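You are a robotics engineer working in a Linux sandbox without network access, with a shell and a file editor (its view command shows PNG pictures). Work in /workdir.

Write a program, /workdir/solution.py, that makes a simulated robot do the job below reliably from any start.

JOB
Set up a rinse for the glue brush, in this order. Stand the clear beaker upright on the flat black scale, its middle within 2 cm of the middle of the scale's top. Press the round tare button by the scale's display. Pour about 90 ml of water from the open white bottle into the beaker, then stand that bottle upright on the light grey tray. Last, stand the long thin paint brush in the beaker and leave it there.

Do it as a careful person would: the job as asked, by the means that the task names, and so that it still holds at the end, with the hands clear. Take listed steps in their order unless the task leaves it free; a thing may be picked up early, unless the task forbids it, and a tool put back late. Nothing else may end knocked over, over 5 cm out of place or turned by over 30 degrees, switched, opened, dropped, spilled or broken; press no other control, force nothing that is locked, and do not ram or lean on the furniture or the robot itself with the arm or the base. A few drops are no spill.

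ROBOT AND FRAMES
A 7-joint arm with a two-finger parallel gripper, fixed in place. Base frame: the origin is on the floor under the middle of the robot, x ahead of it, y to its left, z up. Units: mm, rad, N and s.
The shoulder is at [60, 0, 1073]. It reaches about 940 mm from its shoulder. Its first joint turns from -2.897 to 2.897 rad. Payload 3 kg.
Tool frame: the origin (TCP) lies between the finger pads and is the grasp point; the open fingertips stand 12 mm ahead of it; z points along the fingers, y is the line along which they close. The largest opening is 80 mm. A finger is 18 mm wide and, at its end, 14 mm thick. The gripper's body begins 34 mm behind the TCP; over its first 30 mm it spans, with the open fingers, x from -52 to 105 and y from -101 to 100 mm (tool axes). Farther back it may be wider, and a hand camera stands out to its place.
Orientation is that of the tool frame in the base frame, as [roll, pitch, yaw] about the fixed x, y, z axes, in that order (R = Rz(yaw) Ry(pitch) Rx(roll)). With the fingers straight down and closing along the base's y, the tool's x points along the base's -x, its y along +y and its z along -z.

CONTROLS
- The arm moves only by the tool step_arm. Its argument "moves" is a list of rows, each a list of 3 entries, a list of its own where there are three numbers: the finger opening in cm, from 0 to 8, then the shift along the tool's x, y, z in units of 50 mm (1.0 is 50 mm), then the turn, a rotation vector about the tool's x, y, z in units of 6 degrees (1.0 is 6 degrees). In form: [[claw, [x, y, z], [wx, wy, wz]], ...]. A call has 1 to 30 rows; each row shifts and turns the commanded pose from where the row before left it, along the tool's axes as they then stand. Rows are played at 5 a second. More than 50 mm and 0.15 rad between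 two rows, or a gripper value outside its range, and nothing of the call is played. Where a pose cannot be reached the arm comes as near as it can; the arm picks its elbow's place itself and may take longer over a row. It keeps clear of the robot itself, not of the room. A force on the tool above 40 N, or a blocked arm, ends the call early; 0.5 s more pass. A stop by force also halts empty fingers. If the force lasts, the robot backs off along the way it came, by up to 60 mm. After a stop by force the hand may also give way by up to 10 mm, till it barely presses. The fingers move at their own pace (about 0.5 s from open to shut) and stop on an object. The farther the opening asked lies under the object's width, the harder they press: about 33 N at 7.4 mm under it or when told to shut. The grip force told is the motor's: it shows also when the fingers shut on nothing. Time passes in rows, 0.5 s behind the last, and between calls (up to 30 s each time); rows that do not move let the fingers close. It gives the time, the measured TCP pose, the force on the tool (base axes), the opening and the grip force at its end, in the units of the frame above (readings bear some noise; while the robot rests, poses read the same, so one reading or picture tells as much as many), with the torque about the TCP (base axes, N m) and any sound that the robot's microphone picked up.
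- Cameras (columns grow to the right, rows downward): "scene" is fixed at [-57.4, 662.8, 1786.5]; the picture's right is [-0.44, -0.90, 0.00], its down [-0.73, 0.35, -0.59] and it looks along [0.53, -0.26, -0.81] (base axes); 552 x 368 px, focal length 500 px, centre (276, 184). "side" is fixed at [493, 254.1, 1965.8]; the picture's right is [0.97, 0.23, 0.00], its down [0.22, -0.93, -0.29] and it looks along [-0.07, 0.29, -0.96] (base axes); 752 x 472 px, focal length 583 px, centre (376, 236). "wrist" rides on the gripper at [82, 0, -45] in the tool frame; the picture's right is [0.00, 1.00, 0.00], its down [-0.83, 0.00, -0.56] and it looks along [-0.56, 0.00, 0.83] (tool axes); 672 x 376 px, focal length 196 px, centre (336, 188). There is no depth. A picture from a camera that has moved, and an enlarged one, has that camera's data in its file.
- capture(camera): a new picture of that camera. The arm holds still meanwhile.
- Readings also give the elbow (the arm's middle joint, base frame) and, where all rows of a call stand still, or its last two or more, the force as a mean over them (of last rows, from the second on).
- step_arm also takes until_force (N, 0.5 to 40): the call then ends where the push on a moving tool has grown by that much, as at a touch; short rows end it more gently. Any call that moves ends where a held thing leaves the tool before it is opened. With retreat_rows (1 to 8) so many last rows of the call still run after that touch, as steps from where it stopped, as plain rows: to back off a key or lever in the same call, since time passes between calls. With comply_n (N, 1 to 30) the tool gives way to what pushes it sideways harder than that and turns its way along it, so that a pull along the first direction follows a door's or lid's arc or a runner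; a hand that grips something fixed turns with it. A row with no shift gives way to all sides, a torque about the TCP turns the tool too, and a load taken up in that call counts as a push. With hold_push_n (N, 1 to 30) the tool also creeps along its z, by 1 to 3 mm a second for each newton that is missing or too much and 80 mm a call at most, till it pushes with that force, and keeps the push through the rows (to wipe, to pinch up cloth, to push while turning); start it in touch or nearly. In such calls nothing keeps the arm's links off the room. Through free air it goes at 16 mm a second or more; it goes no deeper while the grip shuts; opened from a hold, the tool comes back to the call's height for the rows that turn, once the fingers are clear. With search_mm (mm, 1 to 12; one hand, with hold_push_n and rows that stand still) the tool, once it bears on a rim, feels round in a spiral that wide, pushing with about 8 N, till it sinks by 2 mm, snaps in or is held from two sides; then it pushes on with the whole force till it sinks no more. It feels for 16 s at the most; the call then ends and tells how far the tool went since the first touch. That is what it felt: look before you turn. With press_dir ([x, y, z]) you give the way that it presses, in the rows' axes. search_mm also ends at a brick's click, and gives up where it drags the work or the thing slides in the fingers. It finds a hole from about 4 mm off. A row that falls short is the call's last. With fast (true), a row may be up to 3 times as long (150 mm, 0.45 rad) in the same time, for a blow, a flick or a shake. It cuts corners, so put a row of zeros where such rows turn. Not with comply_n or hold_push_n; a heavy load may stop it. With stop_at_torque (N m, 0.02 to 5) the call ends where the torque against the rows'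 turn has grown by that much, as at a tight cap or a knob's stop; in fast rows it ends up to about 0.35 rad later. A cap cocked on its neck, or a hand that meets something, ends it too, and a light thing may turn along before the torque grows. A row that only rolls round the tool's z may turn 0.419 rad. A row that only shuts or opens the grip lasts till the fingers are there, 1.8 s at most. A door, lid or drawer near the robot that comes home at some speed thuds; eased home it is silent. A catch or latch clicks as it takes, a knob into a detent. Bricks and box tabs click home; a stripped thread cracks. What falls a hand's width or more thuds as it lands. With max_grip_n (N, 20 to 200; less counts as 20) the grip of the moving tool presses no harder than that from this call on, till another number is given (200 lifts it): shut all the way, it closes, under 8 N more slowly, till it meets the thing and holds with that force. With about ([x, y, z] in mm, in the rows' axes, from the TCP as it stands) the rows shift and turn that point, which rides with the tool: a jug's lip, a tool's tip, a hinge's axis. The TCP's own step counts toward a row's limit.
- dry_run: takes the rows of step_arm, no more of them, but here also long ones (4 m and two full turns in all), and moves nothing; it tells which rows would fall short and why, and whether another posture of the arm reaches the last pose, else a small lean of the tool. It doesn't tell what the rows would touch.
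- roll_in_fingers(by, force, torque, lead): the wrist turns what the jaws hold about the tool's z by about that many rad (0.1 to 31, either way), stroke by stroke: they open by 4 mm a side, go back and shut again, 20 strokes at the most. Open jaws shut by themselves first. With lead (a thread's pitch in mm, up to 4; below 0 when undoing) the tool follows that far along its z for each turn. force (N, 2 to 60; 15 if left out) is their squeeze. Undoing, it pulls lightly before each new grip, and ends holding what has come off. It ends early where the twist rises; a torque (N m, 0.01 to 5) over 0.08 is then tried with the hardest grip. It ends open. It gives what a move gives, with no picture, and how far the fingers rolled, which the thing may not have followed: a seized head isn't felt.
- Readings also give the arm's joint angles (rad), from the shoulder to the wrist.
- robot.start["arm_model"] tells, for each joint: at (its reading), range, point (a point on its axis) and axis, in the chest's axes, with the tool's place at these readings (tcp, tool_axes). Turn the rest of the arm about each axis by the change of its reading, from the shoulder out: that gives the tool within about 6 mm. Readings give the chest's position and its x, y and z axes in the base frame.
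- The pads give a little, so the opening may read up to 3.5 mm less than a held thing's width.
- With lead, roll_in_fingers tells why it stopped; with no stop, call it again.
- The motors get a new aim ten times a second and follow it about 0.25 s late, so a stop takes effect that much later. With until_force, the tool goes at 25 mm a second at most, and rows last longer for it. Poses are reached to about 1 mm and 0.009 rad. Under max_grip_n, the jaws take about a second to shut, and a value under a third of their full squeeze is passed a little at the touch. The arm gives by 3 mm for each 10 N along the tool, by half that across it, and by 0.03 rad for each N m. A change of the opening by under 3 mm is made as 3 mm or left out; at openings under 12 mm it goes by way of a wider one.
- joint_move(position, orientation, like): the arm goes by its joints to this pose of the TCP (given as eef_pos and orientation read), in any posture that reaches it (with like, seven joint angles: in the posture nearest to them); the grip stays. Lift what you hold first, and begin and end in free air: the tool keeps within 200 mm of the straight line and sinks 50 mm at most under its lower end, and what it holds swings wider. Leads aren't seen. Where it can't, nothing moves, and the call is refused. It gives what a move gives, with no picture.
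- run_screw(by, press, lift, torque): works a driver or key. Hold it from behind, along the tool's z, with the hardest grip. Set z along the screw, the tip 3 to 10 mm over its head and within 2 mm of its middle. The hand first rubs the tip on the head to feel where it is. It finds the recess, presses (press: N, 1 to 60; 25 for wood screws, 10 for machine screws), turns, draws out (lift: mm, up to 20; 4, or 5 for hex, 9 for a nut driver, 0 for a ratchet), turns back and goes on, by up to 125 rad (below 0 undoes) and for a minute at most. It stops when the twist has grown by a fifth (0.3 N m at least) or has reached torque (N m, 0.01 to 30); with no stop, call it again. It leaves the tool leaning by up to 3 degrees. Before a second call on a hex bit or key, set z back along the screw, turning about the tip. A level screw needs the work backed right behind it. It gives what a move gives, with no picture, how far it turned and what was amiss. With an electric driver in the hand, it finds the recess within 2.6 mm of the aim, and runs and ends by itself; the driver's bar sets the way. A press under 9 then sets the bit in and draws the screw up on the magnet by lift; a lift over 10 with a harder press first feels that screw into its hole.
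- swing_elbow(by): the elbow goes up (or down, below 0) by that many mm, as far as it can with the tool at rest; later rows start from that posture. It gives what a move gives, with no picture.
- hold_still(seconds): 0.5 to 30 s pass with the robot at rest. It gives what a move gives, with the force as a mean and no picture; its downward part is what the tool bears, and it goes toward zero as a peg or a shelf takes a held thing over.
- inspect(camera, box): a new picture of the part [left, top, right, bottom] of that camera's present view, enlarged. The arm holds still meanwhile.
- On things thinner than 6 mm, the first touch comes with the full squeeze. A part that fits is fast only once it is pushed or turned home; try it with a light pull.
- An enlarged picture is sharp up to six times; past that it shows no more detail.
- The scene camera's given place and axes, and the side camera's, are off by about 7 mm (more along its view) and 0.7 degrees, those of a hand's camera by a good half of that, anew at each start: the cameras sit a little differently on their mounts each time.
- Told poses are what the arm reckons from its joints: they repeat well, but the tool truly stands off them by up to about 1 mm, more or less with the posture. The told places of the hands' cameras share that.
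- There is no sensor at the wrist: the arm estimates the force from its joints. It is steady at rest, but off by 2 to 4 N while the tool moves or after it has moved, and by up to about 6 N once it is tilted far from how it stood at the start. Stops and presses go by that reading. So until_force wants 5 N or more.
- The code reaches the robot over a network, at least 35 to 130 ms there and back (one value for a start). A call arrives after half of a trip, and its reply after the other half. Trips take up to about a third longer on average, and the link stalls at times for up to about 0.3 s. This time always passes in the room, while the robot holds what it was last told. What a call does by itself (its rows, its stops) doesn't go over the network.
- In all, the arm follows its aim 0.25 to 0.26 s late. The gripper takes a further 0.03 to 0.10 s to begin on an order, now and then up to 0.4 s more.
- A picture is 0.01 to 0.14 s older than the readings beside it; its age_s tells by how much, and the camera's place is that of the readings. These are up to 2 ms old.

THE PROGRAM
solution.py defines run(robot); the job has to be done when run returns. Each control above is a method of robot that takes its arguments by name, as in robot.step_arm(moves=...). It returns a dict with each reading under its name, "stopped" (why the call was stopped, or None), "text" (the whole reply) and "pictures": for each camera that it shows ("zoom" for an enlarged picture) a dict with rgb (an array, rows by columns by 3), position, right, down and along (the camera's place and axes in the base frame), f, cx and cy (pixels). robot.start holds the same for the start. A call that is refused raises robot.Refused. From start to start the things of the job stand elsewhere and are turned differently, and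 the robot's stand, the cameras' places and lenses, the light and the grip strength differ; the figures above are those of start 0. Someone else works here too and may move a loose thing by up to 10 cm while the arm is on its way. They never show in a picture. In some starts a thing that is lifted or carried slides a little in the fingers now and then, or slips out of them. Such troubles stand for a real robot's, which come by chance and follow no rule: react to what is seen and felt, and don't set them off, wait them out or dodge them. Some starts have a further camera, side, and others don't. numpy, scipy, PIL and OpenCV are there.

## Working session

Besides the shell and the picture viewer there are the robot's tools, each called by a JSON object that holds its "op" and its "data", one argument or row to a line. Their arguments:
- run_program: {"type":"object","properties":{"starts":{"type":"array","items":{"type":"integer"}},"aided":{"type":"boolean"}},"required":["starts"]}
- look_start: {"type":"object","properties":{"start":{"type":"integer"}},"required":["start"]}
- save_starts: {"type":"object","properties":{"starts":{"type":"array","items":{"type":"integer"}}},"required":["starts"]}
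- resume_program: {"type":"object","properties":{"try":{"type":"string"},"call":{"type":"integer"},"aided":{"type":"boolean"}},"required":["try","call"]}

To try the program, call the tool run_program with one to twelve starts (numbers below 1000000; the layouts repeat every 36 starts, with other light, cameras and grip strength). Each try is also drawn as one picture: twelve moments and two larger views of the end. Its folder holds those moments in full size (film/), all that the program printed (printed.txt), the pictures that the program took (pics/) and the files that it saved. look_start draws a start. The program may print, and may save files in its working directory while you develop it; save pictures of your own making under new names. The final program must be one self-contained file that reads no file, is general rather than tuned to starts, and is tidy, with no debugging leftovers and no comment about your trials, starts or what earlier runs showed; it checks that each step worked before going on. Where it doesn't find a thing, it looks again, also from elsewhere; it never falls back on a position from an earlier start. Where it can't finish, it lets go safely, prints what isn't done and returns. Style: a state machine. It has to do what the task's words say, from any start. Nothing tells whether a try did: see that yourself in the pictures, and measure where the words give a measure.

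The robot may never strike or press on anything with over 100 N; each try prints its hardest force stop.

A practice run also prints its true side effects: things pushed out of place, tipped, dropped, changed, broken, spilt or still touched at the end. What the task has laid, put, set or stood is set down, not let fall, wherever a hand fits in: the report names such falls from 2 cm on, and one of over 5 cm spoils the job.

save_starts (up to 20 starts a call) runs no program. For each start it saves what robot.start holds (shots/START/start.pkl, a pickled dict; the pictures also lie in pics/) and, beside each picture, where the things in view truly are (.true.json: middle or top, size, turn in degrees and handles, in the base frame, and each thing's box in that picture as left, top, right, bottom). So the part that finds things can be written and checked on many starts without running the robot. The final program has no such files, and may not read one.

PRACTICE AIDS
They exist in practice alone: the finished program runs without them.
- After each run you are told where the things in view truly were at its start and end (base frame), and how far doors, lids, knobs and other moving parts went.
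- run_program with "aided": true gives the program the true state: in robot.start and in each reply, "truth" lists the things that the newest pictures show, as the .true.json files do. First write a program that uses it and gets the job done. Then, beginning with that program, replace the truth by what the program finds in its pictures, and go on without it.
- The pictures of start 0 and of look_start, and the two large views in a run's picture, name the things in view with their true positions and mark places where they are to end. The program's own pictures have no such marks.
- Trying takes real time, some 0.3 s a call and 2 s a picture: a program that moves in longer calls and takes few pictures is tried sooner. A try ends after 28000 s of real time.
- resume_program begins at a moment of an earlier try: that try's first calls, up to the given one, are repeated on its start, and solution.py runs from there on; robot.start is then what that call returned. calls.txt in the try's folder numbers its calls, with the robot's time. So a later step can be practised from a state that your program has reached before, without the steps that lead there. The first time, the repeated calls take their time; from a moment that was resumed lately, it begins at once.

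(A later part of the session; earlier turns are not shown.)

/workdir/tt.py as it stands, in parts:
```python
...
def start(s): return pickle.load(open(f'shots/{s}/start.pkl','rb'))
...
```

View /tmp/scene2.png

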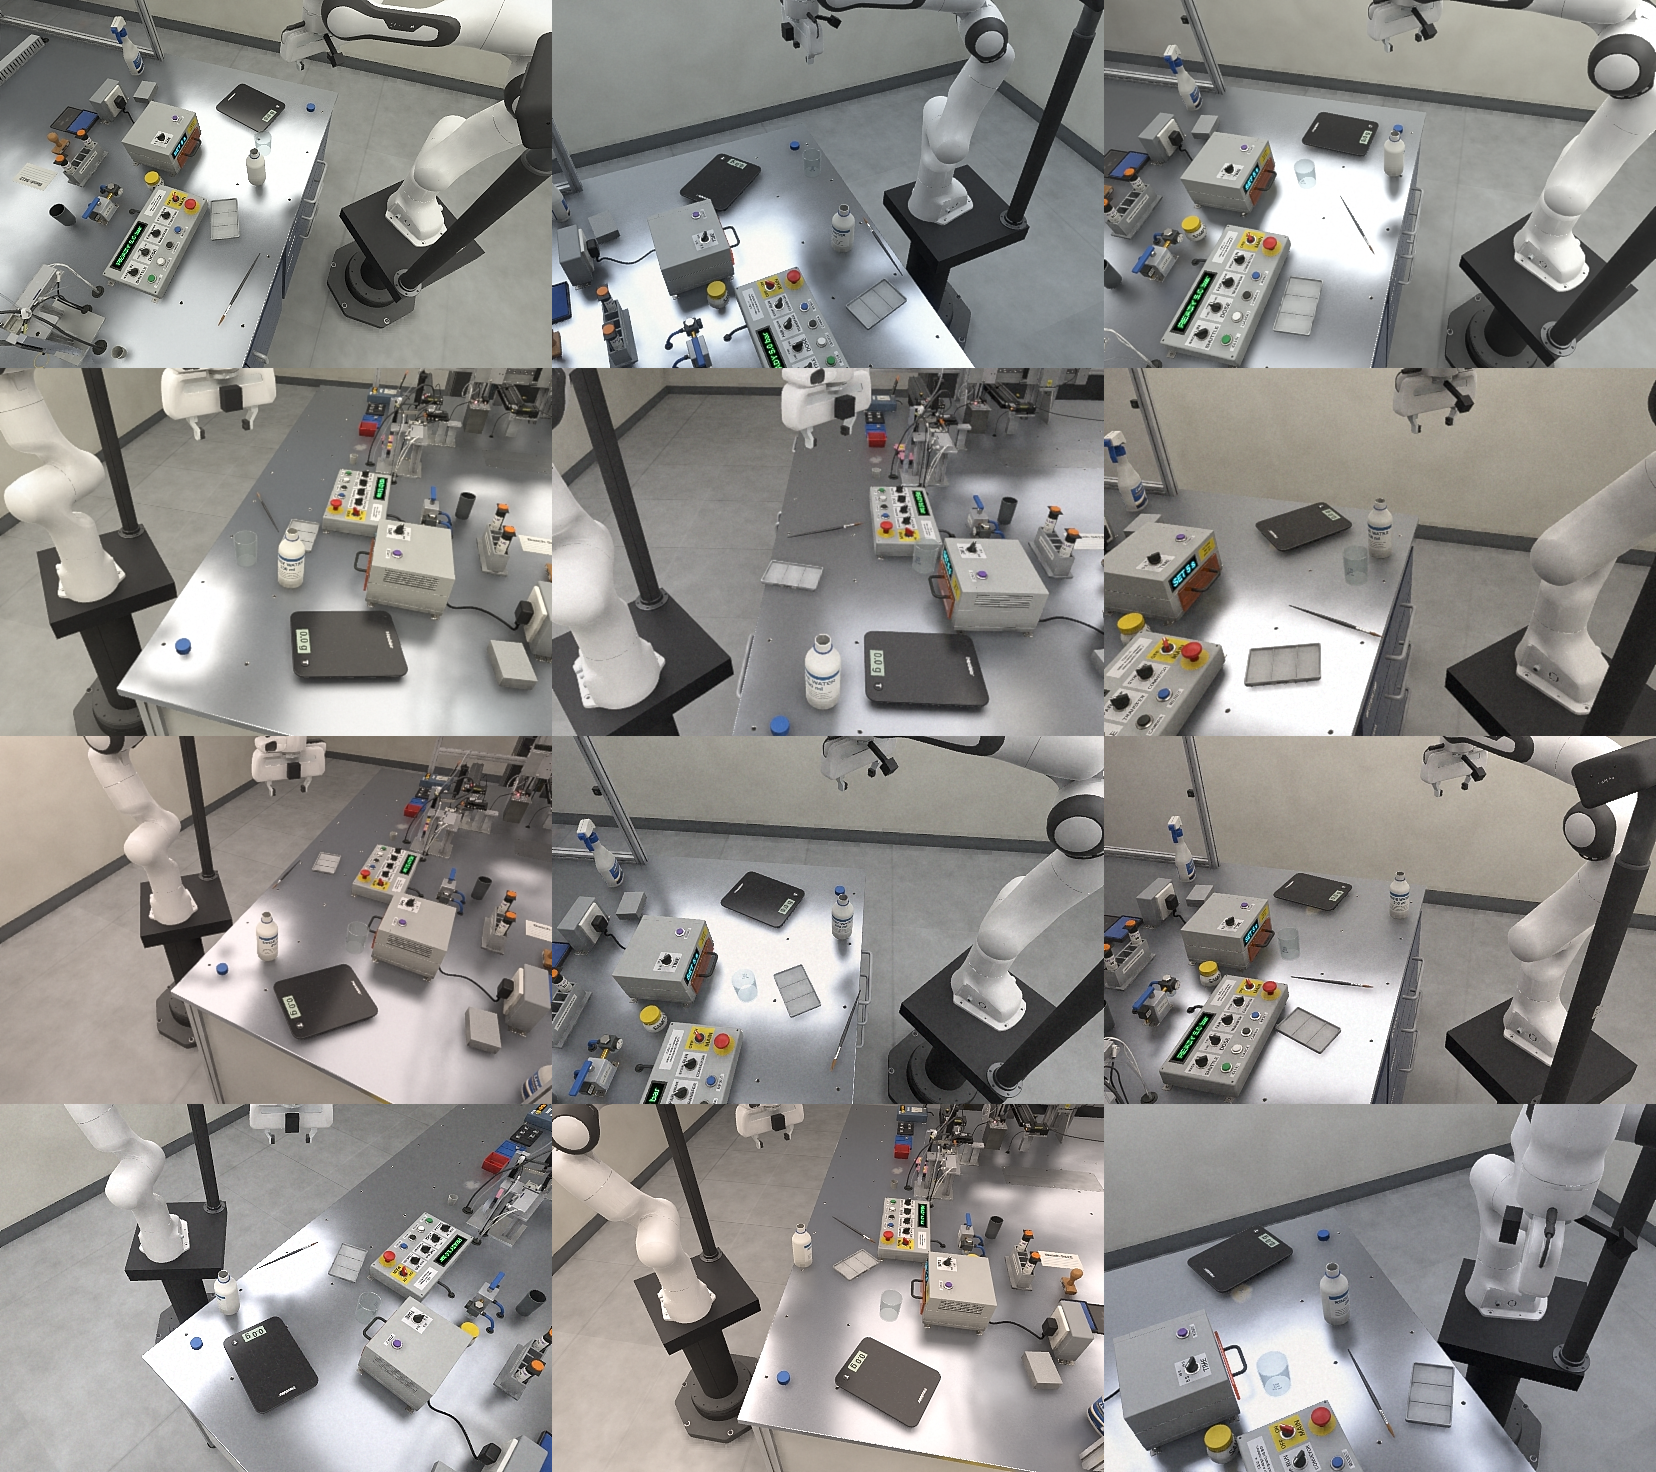

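View /tmp/side1.png

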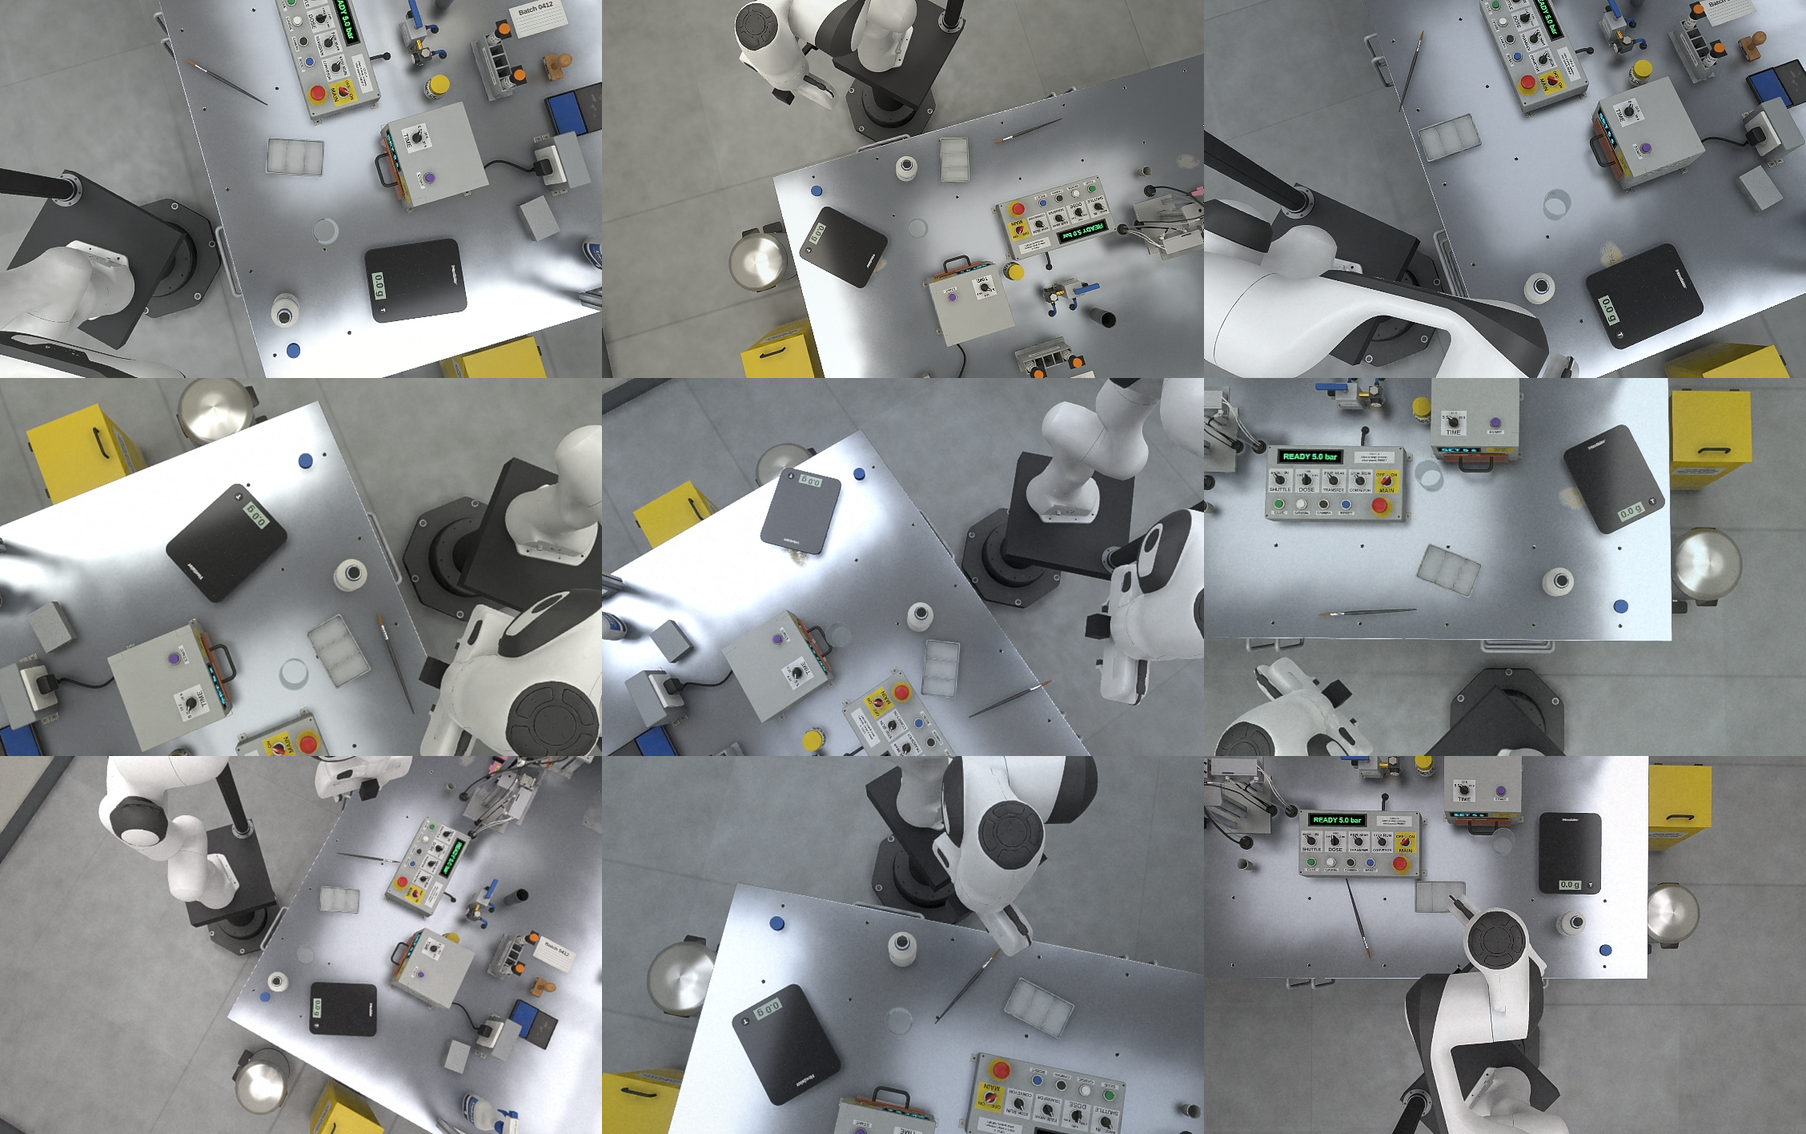

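```bash
cd /workdir; mkdir -p dev; cat > solution.py <<'E'
import numpy as np, time, pickle
from scipy.spatial.transform import Rotation as Rot
def Rof(r): return Rot.from_euler('xyz', r['orientation']).as_matrix()
def toolR(yaw, pitch=0.0):
    # x = camera side heading yaw
    z=np.array([0,0,-1.]); x=np.array([np.cos(yaw),np.sin(yaw),0]); y=np.cross(z,x)
    return np.stack([x,y,z],1)@Rot.from_rotvec([0,pitch,0]).as_matrix()
def rows(p0,R0,p1,R1,claw):
    rv=Rot.from_matrix(R0.T@R1).as_rotvec()
    n=int(max(1,np.ceil(np.linalg.norm(p1-p0)/40),np.ceil(np.linalg.norm(rv)/0.12)))
    out=[];R=R0
    for i in range(n):
        out.append([claw,(R.T@(p1-p0)/n/50).tolist(),(rv/n/np.radians(6)).tolist()])
        R=R@Rot.from_rotvec(rv/n).as_matrix()
    return out
def run(robot):
    r=robot.start
    print([a for a in dir(robot) if not a.startswith('_')])
    T={t['name']:t for t in r['truth']}
    print(T.keys())
    def go(p,R,claw=8):
        nonlocal r
        rs=rows(np.array(r['eef_pos']),Rof(r),np.array(p,float),R,claw)
        d=robot.dry_run(moves=rs[:30]); print('DRY',{k:v for k,v in d.items()})
        for i in range(0,len(rs),30):
            t=time.time(); r=robot.step_arm(moves=rs[i:i+30]); print(len(rs),round(time.time()-t,2),r['text'],list(r['pictures']))
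        print('want',p,Rot.from_matrix(R).as_euler('xyz'))
    def zoom(cam,pic,P,half):
        d=np.array(P)-pic['position'];u=pic['cx']+pic['f']*(d@pic['right'])/(d@pic['along']);v=pic['cy']+pic['f']*(d@pic['down'])/(d@pic['along'])
        t=time.time()
        z=robot.inspect(camera=cam,box=[int(u-half[0]),int(v-half[1]),int(u+half[0]),int(v+half[1])])
        print('ZOOM',round(time.time()-t,2),z.get('t'),z['text'],{c:{a:(b if a!='rgb' else b.shape) for a,b in p.items()} for c,p in z['pictures'].items()})
    zoom('scene',r['pictures']['scene'],r['eef_pos'],(80,60))
    zoom('scene',robot.start['pictures']['scene'],T['bench scale']['centre'],(60,40))
    zoom('side',robot.start['pictures']['side'],T['beaker']['centre'],(40,40))
    go([420,400,1200],toolR(np.radians(225)))
    t=time.time();c=robot.capture(camera='wrist');print(time.time()-t,c.keys(),c['text'])
    for n in ['beaker','bench scale','rinse water bottle','parts tray']:
        zoom('wrist',c['pictures']['wrist'],T[n]['centre'],(56,40))
    go([380,500,1150],toolR(np.radians(225),np.radians(25)))
    c=robot.capture(camera='wrist')
    zoom('wrist',c['pictures']['wrist'],T['small paint brush']['centre'],(100,70))
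    c=robot.capture(camera='scene')
    zoom('scene',c['pictures']['scene'],np.array(r['eef_pos'])+[0,0,50],(130,110))
    try:
        d=robot.dry_run(moves=[[8,[0,0,-20],[0,0,0]],[8,[0,0,0],[0,0,25]]]);print(d)
    except robot.Refused as e: print('REF',e)
E
```

```text
(no output)
```

{"op": "run_program", "data": {
  "starts": [0],
  "aided": true
}}

```text
start 0: the program crashed; ended at 0 s after 1 calls; force stops 0; side effects: none; picture: runs/003_start0/film.png
truly, at the start (base frame, mm): beaker middle [431.0, 718.0, 938.0], turned 135.0 degrees; bench scale middle [653.0, 418.0, 909.0], turned -32.0 degrees; bench scale tare button middle [653.0, 316.0, 919.0], slid to -0.0 (shut 0.0, open 2.0); rinse water bottle middle [469.0, 296.0, 974.0], turned 128.0 degrees; parts tray middle [349.0, 581.0, 905.0], turned 124.0 degrees; small paint brush middle [303.0, 404.0, 905.0], turned 147.0 degrees; lid middle [552.0, 198.0, 908.0], turned -45.0 degrees
truly, at the end (base frame, mm): beaker middle [431.0, 718.0, 938.0], turned 135.0 degrees; bench scale middle [653.0, 418.0, 909.0], turned -32.0 degrees; bench scale tare button middle [653.0, 316.0, 919.0], slid to -0.0 (shut 0.0, open 2.0); rinse water bottle middle [469.0, 296.0, 974.0], turned 128.0 degrees; parts tray middle [349.0, 581.0, 905.0], turned 124.0 degrees; small paint brush middle [303.0, 404.0, 905.0], turned 147.0 degrees; lid middle [552.0, 198.0, 908.0], turned -45.0 degrees
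truly, parts that move: bench scale tare button slides from 0 (shut) to 2 (open) mm: -0 at the start, -0 to -0 on the way, -0 at the end
['Refused', 'start']
dict_keys(['beaker', 'bench scale', 'bench scale tare button', 'rinse water bottle', 'parts tray', 'small paint brush', 'lid'])
Traceback (most recent call last):
  File "solution.py", line 33, in run
    zoom('scene',r['pictures']['scene'],r['eef_pos'],(80,60))
    ~~~~^^^^^^^^^^^^^^^^^^^^^^^^^^^^^^^^^^^^^^^^^^^^^^^^^^^^^
  File "solution.py", line 31, in zoom
    z=robot.inspect(camera=cam,box=[int(u-half[0]),int(v-half[1]),int(u+half[0]),int(v+half[1])])
Refused: -4 is not a number from 0 to 368
```

```bash
cd /workdir; python3 - <<'E'
s=open('solution.py').read()
s=s.replace("z=robot.inspect(camera=cam,box=[int(u-half[0]),int(v-half[1]),int(u+half[0]),int(v+half[1])])","H,W=pic['rgb'].shape[:2];u=np.clip(u,half[0],W-half[0]);v=np.clip(v,half[1],H-half[1]);box=[int(u-half[0]),int(v-half[1]),int(u+half[0]),int(v+half[1])];print(box);z=robot.inspect(camera=cam,box=box)")
open('solution.py','w').write(s)
E
```

```text
(no output)
```

{"op": "run_program", "data": {
  "starts": [0],
  "aided": true
}}

```text
start 0: the program ran to its end; ended at 7 s after 17 calls; force stops 0; side effects: none; picture: runs/004_start0/film.png
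truly, at the start (base frame, mm): beaker middle [431.0, 718.0, 938.0], turned 135.0 degrees; bench scale middle [653.0, 418.0, 909.0], turned -32.0 degrees; bench scale tare button middle [653.0, 316.0, 919.0], slid to -0.0 (shut 0.0, open 2.0); rinse water bottle middle [469.0, 296.0, 974.0], turned 128.0 degrees; parts tray middle [349.0, 581.0, 905.0], turned 124.0 degrees; small paint brush middle [303.0, 404.0, 905.0], turned 147.0 degrees; lid middle [552.0, 198.0, 908.0], turned -45.0 degrees
truly, at the end (base frame, mm): beaker middle [431.0, 718.0, 938.0], turned 135.0 degrees; bench scale middle [653.0, 418.0, 909.0], turned -32.0 degrees; bench scale tare button middle [653.0, 316.0, 919.0], slid to -0.0 (shut 0.0, open 2.0); rinse water bottle middle [469.0, 296.0, 974.0], turned 128.0 degrees; parts tray middle [349.0, 581.0, 905.0], turned 124.0 degrees; small paint brush middle [303.0, 404.0, 905.0], turned 147.0 degrees; red emergency stop button middle [320.0, 738.0, 965.0], slid to 0.0 (shut 0.0, open 6.0); cure time dial middle [559.0, 742.0, 1019.0], turned to 0.0 degrees (shut 0.0, open 110.0); purple start button middle [622.0, 679.0, 1015.0], slid to -0.0 (shut 0.0, open 3.0); main switch middle [369.0, 772.0, 954.0], turned to 90.0 degrees (shut 0.0, open 90.0); curing drawer middle [584.0, 704.0, 927.0], slid to 0.0 (shut 0.0, open 115.0); conveyor switch middle [327.0, 815.0, 954.0], turned to 0.0 degrees (shut 0.0, open 70.0); blue reset button middle [267.0, 798.0, 950.0], slid to -0.0 (shut 0.0, open 3.0); black camera button middle [232.0, 833.0, 950.0], slid to -0.0 (shut 0.0, open 3.0); top right drawer middle [456.0, 431.0, 748.0], slid to 0.0 (shut 0.0, open 360.0); transfer switch middle [284.0, 857.0, 954.0], turned to 0.0 degrees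 (shut 0.0, open 70.0)
truly, parts that move: bench scale tare button slides from 0 (shut) to 2 (open) mm: -0 at the start, -0 to -0 on the way, -0 at the end; purple start button slides from 0 (shut) to 3 (open) mm: -0 at the start, -0 to -0 on the way, -0 at the end; cure time dial turns from 0 (shut) to 110 (open) degrees: 0 at the start, 0 to 0 on the way, 0 at the end; red emergency stop button slides from 0 (shut) to 6 (open) mm: 0 at the start, 0 to 0 on the way, 0 at the end; curing drawer slides from 0 (shut) to 115 (open) mm: 0 at the start, 0 to 0 on the way, 0 at the end; main switch turns from 0 (shut) to 90 (open) degrees: 90 at the start, 90 to 90 on the way, 90 at the end; conveyor switch turns from 0 (shut) to 70 (open) degrees: 0 at the start, 0 to 0 on the way, 0 at the end; blue reset button slides from 0 (shut) to 3 (open) mm: -0 at the start, -0 to -0 on the way, -0 at the end
moves': 'slides', 'axis': [0.0, 0.0, -1.0], 'now': -0.0, 'shut_open': [0.0, 2.0]}, {'name': 'rinse water bottle', 'centre': [469.0, 296.0, 974.0], 'size': [60.0, 60.0, 148.0], 'yaw': 128.0, 'tilt': 0, 'foot_top_z': [900.0, 1048.0]}, {'name': 'parts tray', 'centre': [349.0, 581.0, 905.0], 'size': [135.0, 85.0, 11.0], 'yaw': 124.0, 'tilt': 0, 'foot_top_z': [900.0, 911.0]}, {'name': 'small paint brush', 'centre': [303.0, 404.0, 905.0], 'size': [225.0, 9.0, 10.0], 'yaw': 147.0, 'tilt': 0, 'foot_top_z': [900.0, 910.0]}, {'name': 'red emergency stop button', 'centre': [320.0, 738.0, 965.0], 'handles': [[320.0, 738.0, 970.0]], 'moves': 'slides', 'axis': [0.0, 0.0, -1.0], 'now': 0.0, 'shut_open': [0.0, 6.0]}, {'name': 'cure time dial', 'centre': [559.0, 742.0, 1019.0], 'handles': [[559.0, 742.0, 1024.0]], 'moves': 'turns', 'axis': [0.0, 0.0, -1.0], 'pivot': [559.0, 742.0, 1010.0], 'now':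 0.0, 'shut_open': [0.0, 110.0]}, {'name': 'purple start button', 'centre': [622.0, 679.0, 1015.0], 'handles': [[622.0, 679.0, 1019.0]], 'moves': 'slides', 'axis': [0.0, 0.0, -1.0], 'now': -0.0, 'shut_open': [0.0, 3.0]}, {'name': 'main switch', 'centre': [369.0, 772.0, 954.0], 'handles': [[369.0, 772.0, 959.0]], 'moves': 'turns', 'axis': [0.0, 0.0, -1.0], 'pivot': [369.0, 772.0, 945.0], 'now': 90.0, 'shut_open': [0.0, 90.0]}, {'name': 'curing drawer', 'centre': [584.0, 704.0, 927.0], 'handles': [[530.0, 650.0, 942.0]], 'moves': 'slides', 'axis': [-0.71, -0.71, 0.0], 'now': 0.0, 'shut_open': [0.0, 115.0]}, {'name': 'conveyor switch', 'centre': [327.0, 815.0, 954.0], 'handles': [[327.0, 815.0, 959.0]], 'moves': 'turns', 'axis': [0.0, 0.0, -1.0], 'pivot': [327.0, 815.0, 945.0], 'now': 0.0, 'shut_open': [0.0, 70.0]}, {'name': 'blue reset button', 'centre': [267.0, 798.0, 950.0], 'handles': [[267.0, 798.0, 954.0]], 'moves': 'slides', 'axis': [0.0, 0.0, -1.0], 'now': -0.0, 'shut_open': [0.0, 3.0]}, {'name': 'black camera button', 'centre': [232.0, 833.0, 950.0], 'handles': [[232.0, 833.0, 954.0]], 'moves': 'slides', 'axis': [0.0, 0.0, -1.0], 'now': -0.0, 'shut_open': [0.0, 3.0]}, {'name': 'top right drawer', 'centre': [456.0, 431.0, 748.0], 'handles': [[307.0, 282.0, 786.0]], 'moves': 'slides', 'axis': [-0.71, -0.71, 0.0], 'now': 0.0, 'shut_open': [0.0, 360.0]}, {'name': 'transfer switch', 'centre': [284.0, 857.0, 954.0], 'handles': [[284.0, 857.0, 959.0]], 'moves': 'turns', 'axis': [0.0, 0.0, -1.0], 'pivot': [284.0, 857.0, 945.0], 'now': 0.0, 'shut_open': [0.0, 70.0]}], 'pictures': {}}
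```

```bash
cd /workdir; ls -R runs/004_start0 | head -60; cat runs/004_start0/calls.txt | cut -c1-200; python3 - <<'E'
import re
s=open('/workdir/runs/004_start0/printed.txt').read()
s=re.sub(r"'truth': \[.*?\}\], 'pictures'","'pictures'",s)
for l in s.splitlines(): print(l[:700])
E
```

```text
runs/004_start0:
calls.txt
film
film.png
pics
printed.txt
solution.py

runs/004_start0/film:
00_0s.png
01_0s.png
02_6s.png
03_6s.png
04_6s.png
05_6s.png
06_6s.png
07_6s.png
08_6s.png
09_6s.png
10_7s.png
11_7s.png

runs/004_start0/pics:
000_scene.json
000_scene.png
000_side.json
000_side.png
000_wrist.json
000_wrist.png
001_zoom.json
001_zoom.png
002_zoom.json
002_zoom.png
003_zoom.json
003_zoom.png
006_wrist.json
006_wrist.png
007_zoom.json
007_zoom.png
008_zoom.json
008_zoom.png
009_zoom.json
009_zoom.png
010_zoom.json
010_zoom.png
014_wrist.json
014_wrist.png
015_zoom.json
015_zoom.png
016_scene.json
016_scene.png
017_zoom.json
017_zoom.png
1 0.1 s inspect
2 0.4 s inspect
3 0.5 s inspect
4 0.7 s dry_run
5 3.7 s step_arm
6 3.8 s capture
7 4.0 s inspect
8 4.2 s inspect
9 4.3 s inspect
10 4.4 s inspect
11 4.6 s dry_run
12 6.0 s step_arm
13 6.2 s capture
14 6.3 s inspect
15 6.4 s capture
16 6.5 s inspect
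17 6.7 s dry_run
['Refused', 'start']
dict_keys(['beaker', 'bench scale', 'bench scale tare button', 'rinse water bottle', 'parts tray', 'small paint brush', 'lid'])
[377, 0, 537, 120]
ZOOM 1.06 None 3.07 times; it has an f, cx and cy of its own {'zoom': {'position': array([ -57.4,  662.8, 1786.5]), 'right': array([-0.437 , -0.8995,  0.    ]), 'down': array([-0.7259,  0.3527, -0.5905]), 'along': array([ 0.5311, -0.258 , -0.807 ]), 'f': 1533.8, 'cx': -279.1, 'cy': 564.3, 'age_s': 0.049, 'rgb': (368, 552, 3)}}
[176, 107, 296, 187]
ZOOM 0.94 None 4.60 times; it has an f, cx and cy of its own {'zoom': {'position': array([ -57.4,  662.8, 1786.5]), 'right': array([-0.437 , -0.8995,  0.    ]), 'down': array([-0.7259,  0.3527, -0.5905]), 'along': array([ 0.5311, -0.258 , -0.807 ]), 'f': 2300.7, 'cx': 460.0, 'cy': 354.2, 'age_s': 0.041, 'rgb': (368, 552, 3)}}
[360, 121, 440, 201]
ZOOM 1.35 None 5.90 times; it has an f, cx and cy of its own {'zoom': {'position': array([ 493. ,  254.1, 1965.8]), 'right': array([0.973 , 0.2307, 0.    ]), 'down': array([ 0.2204, -0.9299, -0.2943]), 'along': array([-0.0679,  0.2864, -0.9557]), 'f': 3439.9, 'cx': 234.4, 'cy': 678.5, 'age_s': 0.05, 'rgb': (472, 752, 3)}}
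DRY {'stopped': None, 'text': 'every row is in reach', 'every row is in reach': '', 'pictures': {}}
8 2.38 t: 3.7
eef_pos: [420.9, 398.7, 1200.9]
orientation: [-3.139, 0.004, -2.36]
contact_force: [0.1, -0.9, 0.8]
moment: [0.12, 0.31, -0.04]
gripper_width: 80.0
grip_force: 0.0
joint angles: [0.389, -0.091, 0.426, 1.833, 0.037, 1.388, 0.024]
elbow: [90.0, 48.8, 1394.2]
joints allow a turn about the tool's z of: [1.92, -3.665]
chest position: [0.0, -0.0, 1073.0]
chest axes: [[1.0, 0.0, 0.0], [0.0, 1.0, 0.0], [0.0, 0.0, 1.0]] []
want [420, 400, 1200] [-3.14159265  0.         -2.35619449]
1.1592135429382324 dict_keys(['stopped', 'text', 'taken', 'truth', 'pictures']) taken
[379, 186, 491, 266]
ZOOM 1.18 None 4.70 times; it has an f, cx and cy of its own {'zoom': {'position': array([ 362.2,  341.3, 1245.6]), 'right': array([-0.7052,  0.709 , -0.0023]), 'down': array([0.5836, 0.5823, 0.5659]), 'along': array([ 0.4026,  0.3978, -0.8244]), 'f': 921.4, 'cx': -129.3, 'cy': 9.4, 'age_s': 0.034, 'rgb': (376, 672, 3)}}
[210, 159, 322, 239]
ZOOM 0.96 None 4.70 times; it has an f, cx and cy of its own {'zoom': {'position': array([ 362.2,  341.3, 1245.6]), 'right': array([-0.7052,  0.709 , -0.0024]), 'down': array([0.5836, 0.5824, 0.5659]), 'along': array([ 0.4026,  0.3977, -0.8244]), 'f': 921.4, 'cx': 665.0, 'cy': 136.3, 'age_s': 0.038, 'rgb': (376, 672, 3)}}
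[195, 55, 307, 135]
ZOOM 0.75 None 4.70 times; it has an f, cx and cy of its own {'zoom': {'position': array([ 362.2,  341.3, 1245.6]), 'right': array([-0.7052,  0.709 , -0.0024]), 'down': array([0.5836, 0.5824, 0.5659]), 'along': array([ 0.4026,  0.3977, -0.8244]), 'f': 921.4, 'cx': 735.5, 'cy': 625.1, 'age_s': 0.035, 'rgb': (376, 672, 3)}}
[375, 115, 487, 195]
ZOOM 0.7 None 4.70 times; it has an f, cx and cy of its own {'zoom': {'position': array([ 362.2,  341.3, 1245.6]), 'right': array([-0.7052,  0.709 , -0.0024]), 'down': array([0.5836, 0.5824, 0.5659]), 'along': array([ 0.4026,  0.3977, -0.8244]), 'f': 921.4, 'cx': -110.5, 'cy': 343.1, 'age_s': 0.056, 'rgb': (376, 672, 3)}}
DRY {'stopped': None, 'text': 'every row is in reach', 'every row is in reach': '', 'pictures': {}}
4 2.16 t: 6.0
eef_pos: [378.1, 500.0, 1150.6]
orientation: [-3.14, -0.433, -2.351]
contact_force: [1.7, -2.2, 3.4]
moment: [0.31, 0.43, -0.12]
gripper_width: 80.0
grip_force: 0.1
joint angles: [0.606, 0.48, 0.52, 1.218, -0.101, 1.915, 0.318]
elbow: [208.9, 153.0, 1319.9]
joints allow a turn about the tool's z of: [1.745, -4.363]
chest position: [-0.1, -0.2, 1073.0]
chest axes: [[1.0, 0.0, 0.0001], [0.0, 1.0, 0.0001], [-0.0001, -0.0001, 1.0]] []
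want [380, 500, 1150] [-3.14159265 -0.43633231 -2.35619449]
[227, 42, 427, 182]
ZOOM 0.74 None 2.69 times; it has an f, cx and cy of its own {'zoom': {'position': array([ 339.5,  461.4, 1225.3]), 'right': array([-0.7118,  0.7024, -0.001 ]), 'down': array([0.6931, 0.7025, 0.1618]), 'along': array([ 0.1144,  0.1144, -0.9869]), 'f': 526.5, 'cx': 360.2, 'cy': 392.1, 'age_s': 0.035, 'rgb': (376, 672, 3)}}
[116, 55, 376, 275]
ZOOM 0.84 None 1.67 times; it has an f, cx and cy of its own {'zoom': {'position': array([ -57.4,  662.8, 1786.5]), 'right': array([-0.437 , -0.8995,  0.    ]), 'down': array([-0.7259,  0.3527, -0.5905]), 'along': array([ 0.5311, -0.258 , -0.807 ]), 'f': 836.6, 'cx': 326.2, 'cy': 215.8, 'age_s': 0.033, 'rgb': (368, 552, 3)}}
{'stopped': None, 'text': 'would fall short: row 1, 2 (row 1: the arm is stretched; short by 939.0 mm and 0.0 rad; no clear posture reaches the last pose from here)', 'would fall short': 'row 1, 2 (row 1: the arm is stretched; short by 939.0 mm and 0.0 rad; no clear posture reaches the last pose from here)', 'pictures': {}}
```

```bash
cd /workdir; cat > dev/mont.py <<'E'
import sys
from PIL import Image
def mont(files,out,cols=3,w=None):
    ims=[Image.open(f).convert('RGB') if isinstance(f,str) else Image.fromarray(f) for f in files]
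    if w: ims=[i.resize((w,int(i.height*w/i.width)),Image.LANCZOS) for i in ims]
    W=max(i.width for i in ims);H=max(i.height for i in ims)
    rows=(len(ims)+cols-1)//cols
    M=Image.new('RGB',(W*cols,H*rows))
    for k,i in enumerate(ims): M.paste(i,(W*(k%cols),H*(k//cols)))
    M.save(out)
if __name__=='__main__':
    mont(sys.argv[4:],sys.argv[1],int(sys.argv[2]),int(sys.argv[3]) or None)
E
cd runs/004_start0/pics; python3 /workdir/dev/mont.py /tmp/m.png 3 0 001_zoom.png 002_zoom.png 017_zoom.png 006_wrist.png 007_zoom.png 008_zoom.png 009_zoom.png 010_zoom.png 014_wrist.png
```

```text
(no output)
```

View /tmp/m.png

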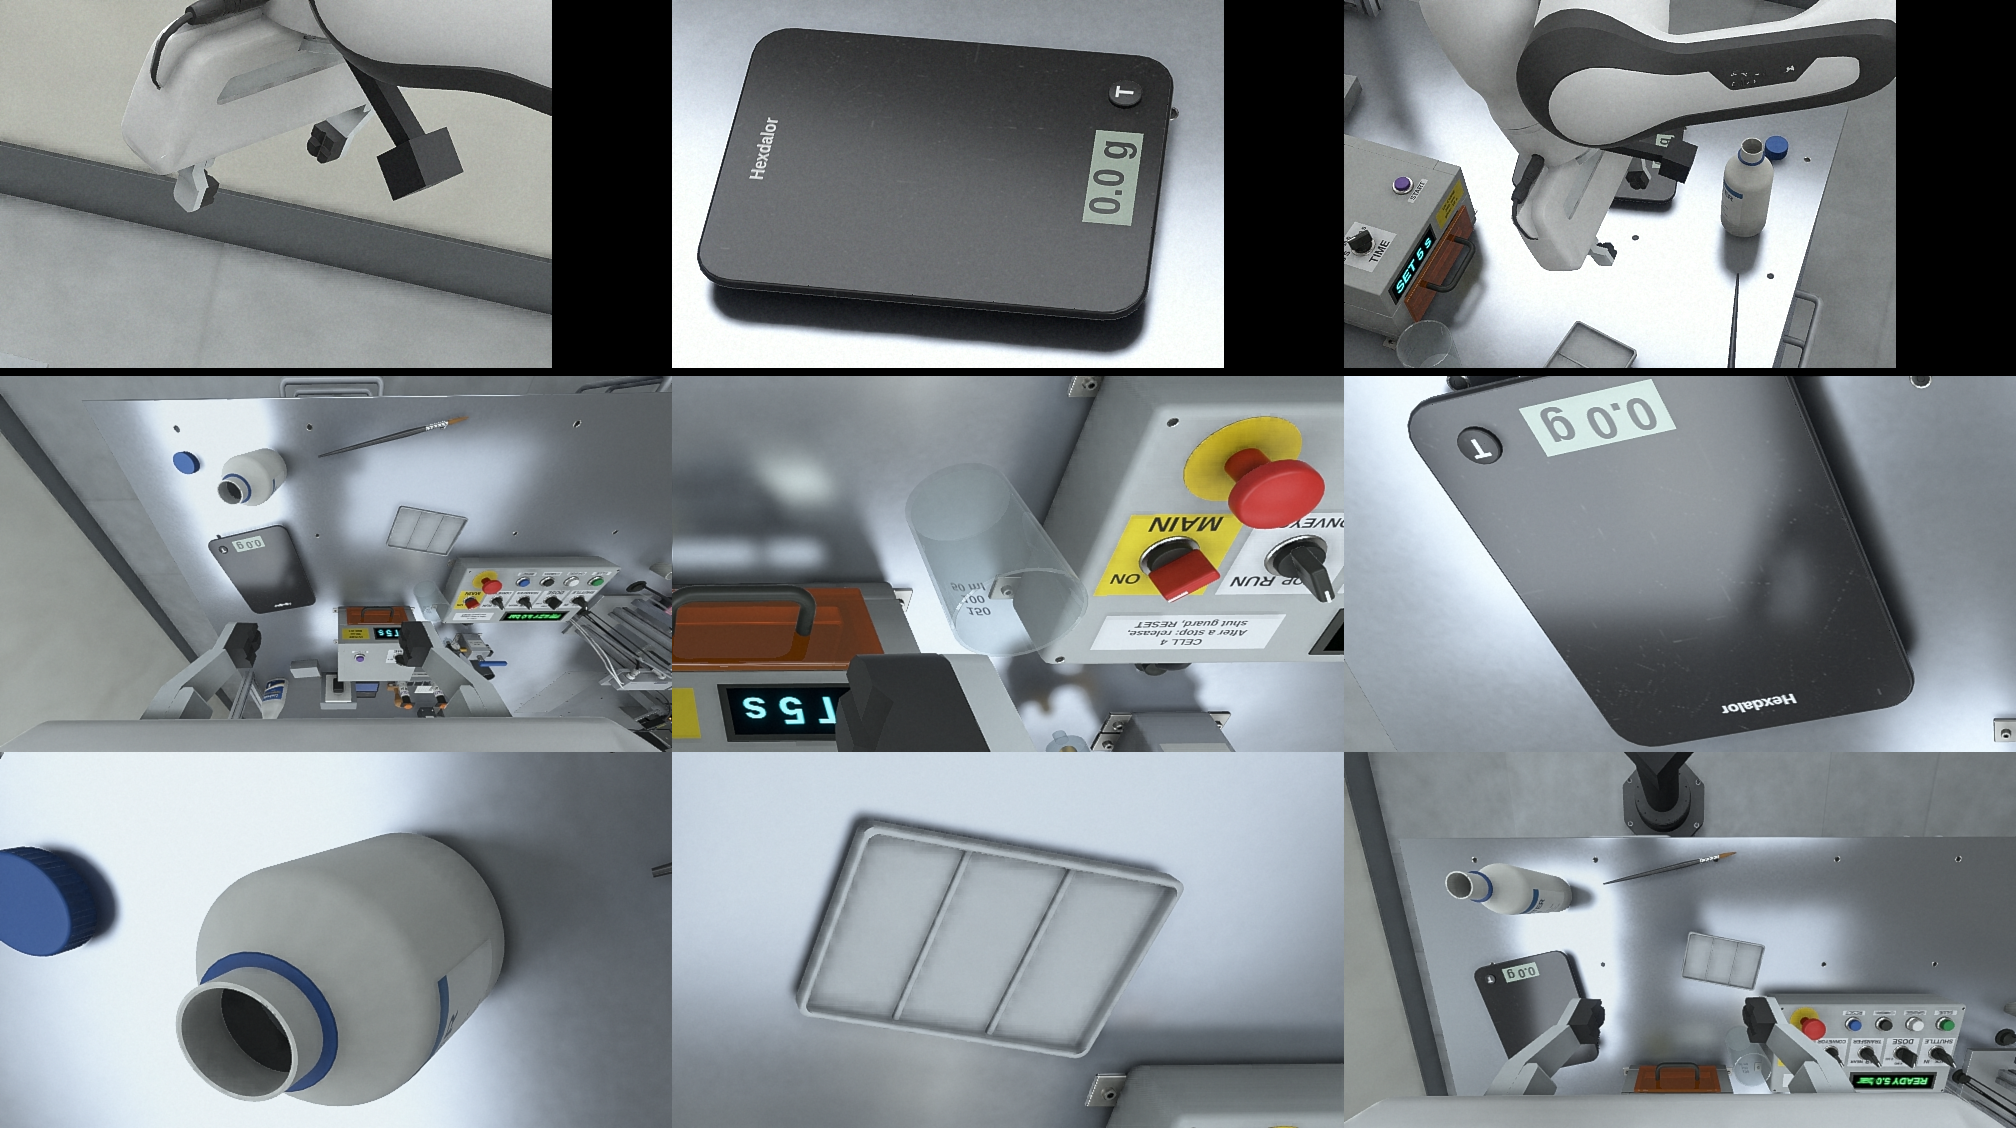

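```bash
cd /workdir; cat > dev/base.py <<'E'
import numpy as np, time, pickle, cv2
from scipy.spatial.transform import Rotation as Rot
def Rof(r): return Rot.from_euler('xyz', r['orientation']).as_matrix()
def toolR(yaw, pitch=0.0):
    z=np.array([0,0,-1.]); x=np.array([np.cos(yaw),np.sin(yaw),0]); y=np.cross(z,x)
    return np.stack([x,y,z],1)@Rot.from_rotvec([0,pitch,0]).as_matrix()
def rows(p0,R0,p1,R1,claw,mm=40,rad=0.12):
    rv=Rot.from_matrix(R0.T@R1).as_rotvec()
    n=int(max(1,np.ceil(np.linalg.norm(p1-p0)/mm),np.ceil(np.linalg.norm(rv)/rad)))
    out=[];R=R0
    for i in range(n):
        out.append([claw,(R.T@(p1-p0)/n/50).tolist(),(rv/n/np.radians(6)).tolist()])
        R=R@Rot.from_rotvec(rv/n).as_matrix()
    return out
def proj(pic,P):
    d=np.asarray(P,float)-pic['position'];w=d@pic['along']
    return np.stack([pic['cx']+pic['f']*(d@pic['right'])/w,pic['cy']+pic['f']*(d@pic['down'])/w],-1)
class B:
    def __init__(s,robot):
        s.robot=robot;s.r=robot.start;s.pics=dict(robot.start['pictures']);s.claw=8;s.log=[]
        s.T={t['name']:t for t in robot.start.get('truth',[])}
    @property
    def p(s): return np.array(s.r['eef_pos'])
    @property
    def R(s): return Rof(s.r)
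    def show(s,tag=''):
        r=s.r;print(tag,'t',r['t'],r['eef_pos'],r['orientation'],'F',r['contact_force'],'M',r['moment'],'w',r['gripper_width'],r['grip_force'],'q',r['joint angles'],r['stopped'],[l for l in r['text'].splitlines() if ':' not in l or 'sound' in l])
    def go(s,p,R=None,claw=None,mm=40,rad=0.12,still=0,**k):
        if claw is not None: s.claw=claw
        if R is None: R=s.R
        rs=rows(s.p,s.R,np.array(p,float),R,s.claw,mm,rad)+[[s.claw,[0,0,0],[0,0,0]]]*still
        for i in range(0,len(rs),30):
            s.r=s.robot.step_arm(moves=rs[i:i+30],**k)
            if s.r['stopped']: break
        s.show('go')
    def jm(s,p,R,like=None):
        k={} if like is None else {'like':list(map(float,like))}
        s.r=s.robot.joint_move(position=list(map(float,p)),orientation=Rot.from_matrix(R).as_euler('xyz').tolist(),**k);s.show('jm')
    def cap(s,cam):
        c=s.robot.capture(camera=cam);s.pics[cam]=c['pictures'][cam]
        s.T.update({t['name']:t for t in c.get('truth',[])});return s.pics[cam]
    def zoom(s,cam,P,k):
        pic=s.pics[cam];H,W=pic['rgb'].shape[:2];u,v=proj(pic,P);a,b=W/k/2,H/k/2
        u=np.clip(u,a,W-a);v=np.clip(v,b,H-b)
        return s.robot.inspect(camera=cam,box=[int(u-a),int(v-b),int(u+a),int(v+b)])['pictures']['zoom']
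E
cat > dev/e1.py <<'E'
def run(robot):
    b=B(robot)
    side=b.pics['side'];C=side['position']
    P=np.array([430,380,1350.])
    ray=(P-C)/np.linalg.norm(P-C)
    out={}
    z=np.array([0.75,0.66,0]);z-=ray*(z@ray);z/=np.linalg.norm(z)
    for name,R in [('y',np.stack([np.cross(-ray,z),-ray,z],1)),('x',np.stack([ray,np.cross(z,ray),z],1))]:
        p=P+z*80
        try:
            b.jm(p,R); out[name]=(b.zoom('side',p-z*100,1.6),b.p,b.R)
            out[name+'2']=(b.zoom('side',p-z*30,3.5),b.p,b.R)
        except robot.Refused as e: print(e)
    b.jm([420,400,1250],toolR(np.radians(225)))
    # bottle from the side
    c=np.array(b.T['rinse water bottle']['centre'])
    for k,(yaw,pitch,d) in enumerate([(225,0,(0,0,200)),(135,-30,(-100,100,100))]):
        b.go(c+d+[0,0,80],toolR(np.radians(yaw),np.radians(pitch)))
        b.cap('wrist');out['b%d'%k]=(b.zoom('wrist',c,3),b.p,b.R)
    out['sb']=(b.zoom('scene',c,5),b.p,b.R)
    pickle.dump(out,open('out.pkl','wb'))
E
cat dev/base.py dev/e1.py > solution.py
```

```text
(no output)
```

{"op": "run_program", "data": {
  "starts": [0],
  "aided": true
}}

```text
start 0: the program ran to its end; ended at 19 s after 14 calls; force stops 0; side effects: none; picture: runs/005_start0/film.png
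truly, at the start (base frame, mm): beaker middle [431.0, 718.0, 938.0], turned 135.0 degrees; bench scale middle [653.0, 418.0, 909.0], turned -32.0 degrees; bench scale tare button middle [653.0, 316.0, 919.0], slid to -0.0 (shut 0.0, open 2.0); rinse water bottle middle [469.0, 296.0, 974.0], turned 128.0 degrees; parts tray middle [349.0, 581.0, 905.0], turned 124.0 degrees; small paint brush middle [303.0, 404.0, 905.0], turned 147.0 degrees; lid middle [552.0, 198.0, 908.0], turned -45.0 degrees
truly, at the end (base frame, mm): beaker middle [431.0, 718.0, 938.0], turned 135.0 degrees; bench scale middle [653.0, 418.0, 909.0], turned -32.0 degrees; bench scale tare button middle [653.0, 316.0, 919.0], slid to -0.0 (shut 0.0, open 2.0); rinse water bottle middle [469.0, 296.0, 974.0], turned 128.0 degrees; parts tray middle [349.0, 581.0, 905.0], turned 124.0 degrees; small paint brush middle [303.0, 404.0, 905.0], turned 147.0 degrees; lid middle [552.0, 198.0, 908.0], turned -45.0 degrees; red emergency stop button middle [320.0, 738.0, 965.0], slid to 0.0 (shut 0.0, open 6.0); purple start button middle [622.0, 679.0, 1015.0], slid to -0.0 (shut 0.0, open 3.0); top right drawer middle [456.0, 431.0, 748.0], slid to 0.0 (shut 0.0, open 360.0); cure time dial middle [559.0, 742.0, 1019.0], turned to 0.0 degrees (shut 0.0, open 110.0); main switch middle [369.0, 772.0, 954.0], turned to 90.0 degrees (shut 0.0, open 90.0); curing drawer middle [584.0, 704.0, 927.0], slid to 0.0 (shut 0.0, open 115.0)
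truly, parts that move: bench scale tare button slides from 0 (shut) to 2 (open) mm: -0 at the start, -0 to -0 on the way, -0 at the end; purple start button slides from 0 (shut) to 3 (open) mm: -0 at the start, -0 to -0 on the way, -0 at the end; cure time dial turns from 0 (shut) to 110 (open) degrees: 0 at the start, 0 to 0 on the way, 0 at the end; red emergency stop button slides from 0 (shut) to 6 (open) mm: 0 at the start, 0 to 0 on the way, 0 at the end; top right drawer slides from 0 (shut) to 360 (open) mm: 0 at the start, 0 to 0 on the way, 0 at the end; main switch turns from 0 (shut) to 90 (open) degrees: 90 at the start, 90 to 90 on the way, 90 at the end; curing drawer slides from 0 (shut) to 115 (open) mm: 0 at the start, 0 to 0 on the way, 0 at the end
jm t 4.7 [490.8, 431.8, 1354.7] [1.517, -0.215, 2.29] F [-0.4, -4.0, 0.2] M [0.1, 0.15, 0.18] w 80.0 0.0 q [0.955, -0.243, -0.176, 1.957, -2.796, 0.216, -1.74] None []
jm t 8.0 [490.5, 432.2, 1355.0] [1.318, 1.344, 2.035] F [-2.0, -3.5, 0.7] M [-0.14, 0.25, 0.1] w 80.0 0.1 q [1.023, -0.248, -0.237, 1.96, -2.782, 0.223, -3.335] None []
jm t 13.7 [419.8, 399.7, 1249.5] [3.14, 0.002, -2.358] F [0.4, -0.2, 0.9] M [0.03, 0.38, 0.07] w 80.0 0.0 q [0.876, -0.066, -0.037, 1.688, 0.0, 1.518, 0.054] None []
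go t 14.9 [469.5, 296.1, 1254.9] [3.136, 0.004, -2.356] F [1.3, -2.3, 1.3] M [0.2, 0.5, -0.01] w 80.0 0.1 q [0.771, -0.168, -0.133, 1.785, -0.017, 1.52, -0.145] None []
go t 18.6 [368.9, 394.8, 1153.4] [-3.135, 0.532, 2.361] F [0.9, -1.3, 2.9] M [0.36, 0.31, 0.02] w 80.0 0.1 q [0.707, -0.112, 0.372, 2.005, -0.473, 1.428, 1.969] None []
```

```bash
cd /workdir; cat > dev/v1.py <<'E'
import sys;sys.path.insert(0,'dev')
from base import *;from mont import mont
o=pickle.load(open('runs/005_start0/out.pkl','rb'))
def ortho(pic,O,a,b,ar,br,s,step=20):
    A=np.arange(ar[0],ar[1],1/s);Bb=np.arange(br[1],br[0],-1/s)
    P=O+A[None,:,None]*a+Bb[:,None,None]*b
    uv=proj(pic,P).astype(np.float32)-0.5
    im=cv2.remap(pic['rgb'],uv[...,0],uv[...,1],cv2.INTER_LINEAR).copy()
    ov=im.copy()
    for x in range(int(np.ceil(ar[0]/step))*step,ar[1],step):
        c=int((x-ar[0])*s);cv2.line(ov,(c,0),(c,im.shape[0]),(255,0,0) if x==0 else (0,160,255),1);cv2.putText(im,str(x),(c+1,10),0,0.33,(255,255,0))
    for y in range(int(np.ceil(br[0]/step))*step,br[1],step):
        c=int((br[1]-y)*s);cv2.line(ov,(0,c),(im.shape[1],c),(255,0,0) if y==0 else (0,160,255),1);cv2.putText(im,str(y),(0,c-1),0,0.33,(255,255,0))
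    return cv2.addWeighted(im,0.7,ov,0.3,0)
if __name__=='__main__':
    pic,p,R=o['y'];i1=ortho(pic,p,R[:,0],R[:,2],(-130,140),(-260,30),2.6)
    pic,p,R=o['x'];i2=ortho(pic,p,R[:,1],R[:,2],(-130,140),(-260,30),2.6)
    pic,p,R=o['sb'];c=np.array([469,296,900.]);d=c-pic['position'];d[2]=0;d/=np.linalg.norm(d)
    mont([i1,i2,o['b1'][0]['rgb']],'/tmp/m.png',3)
E
python3 dev/v1.py
```

```text
(no output)
```

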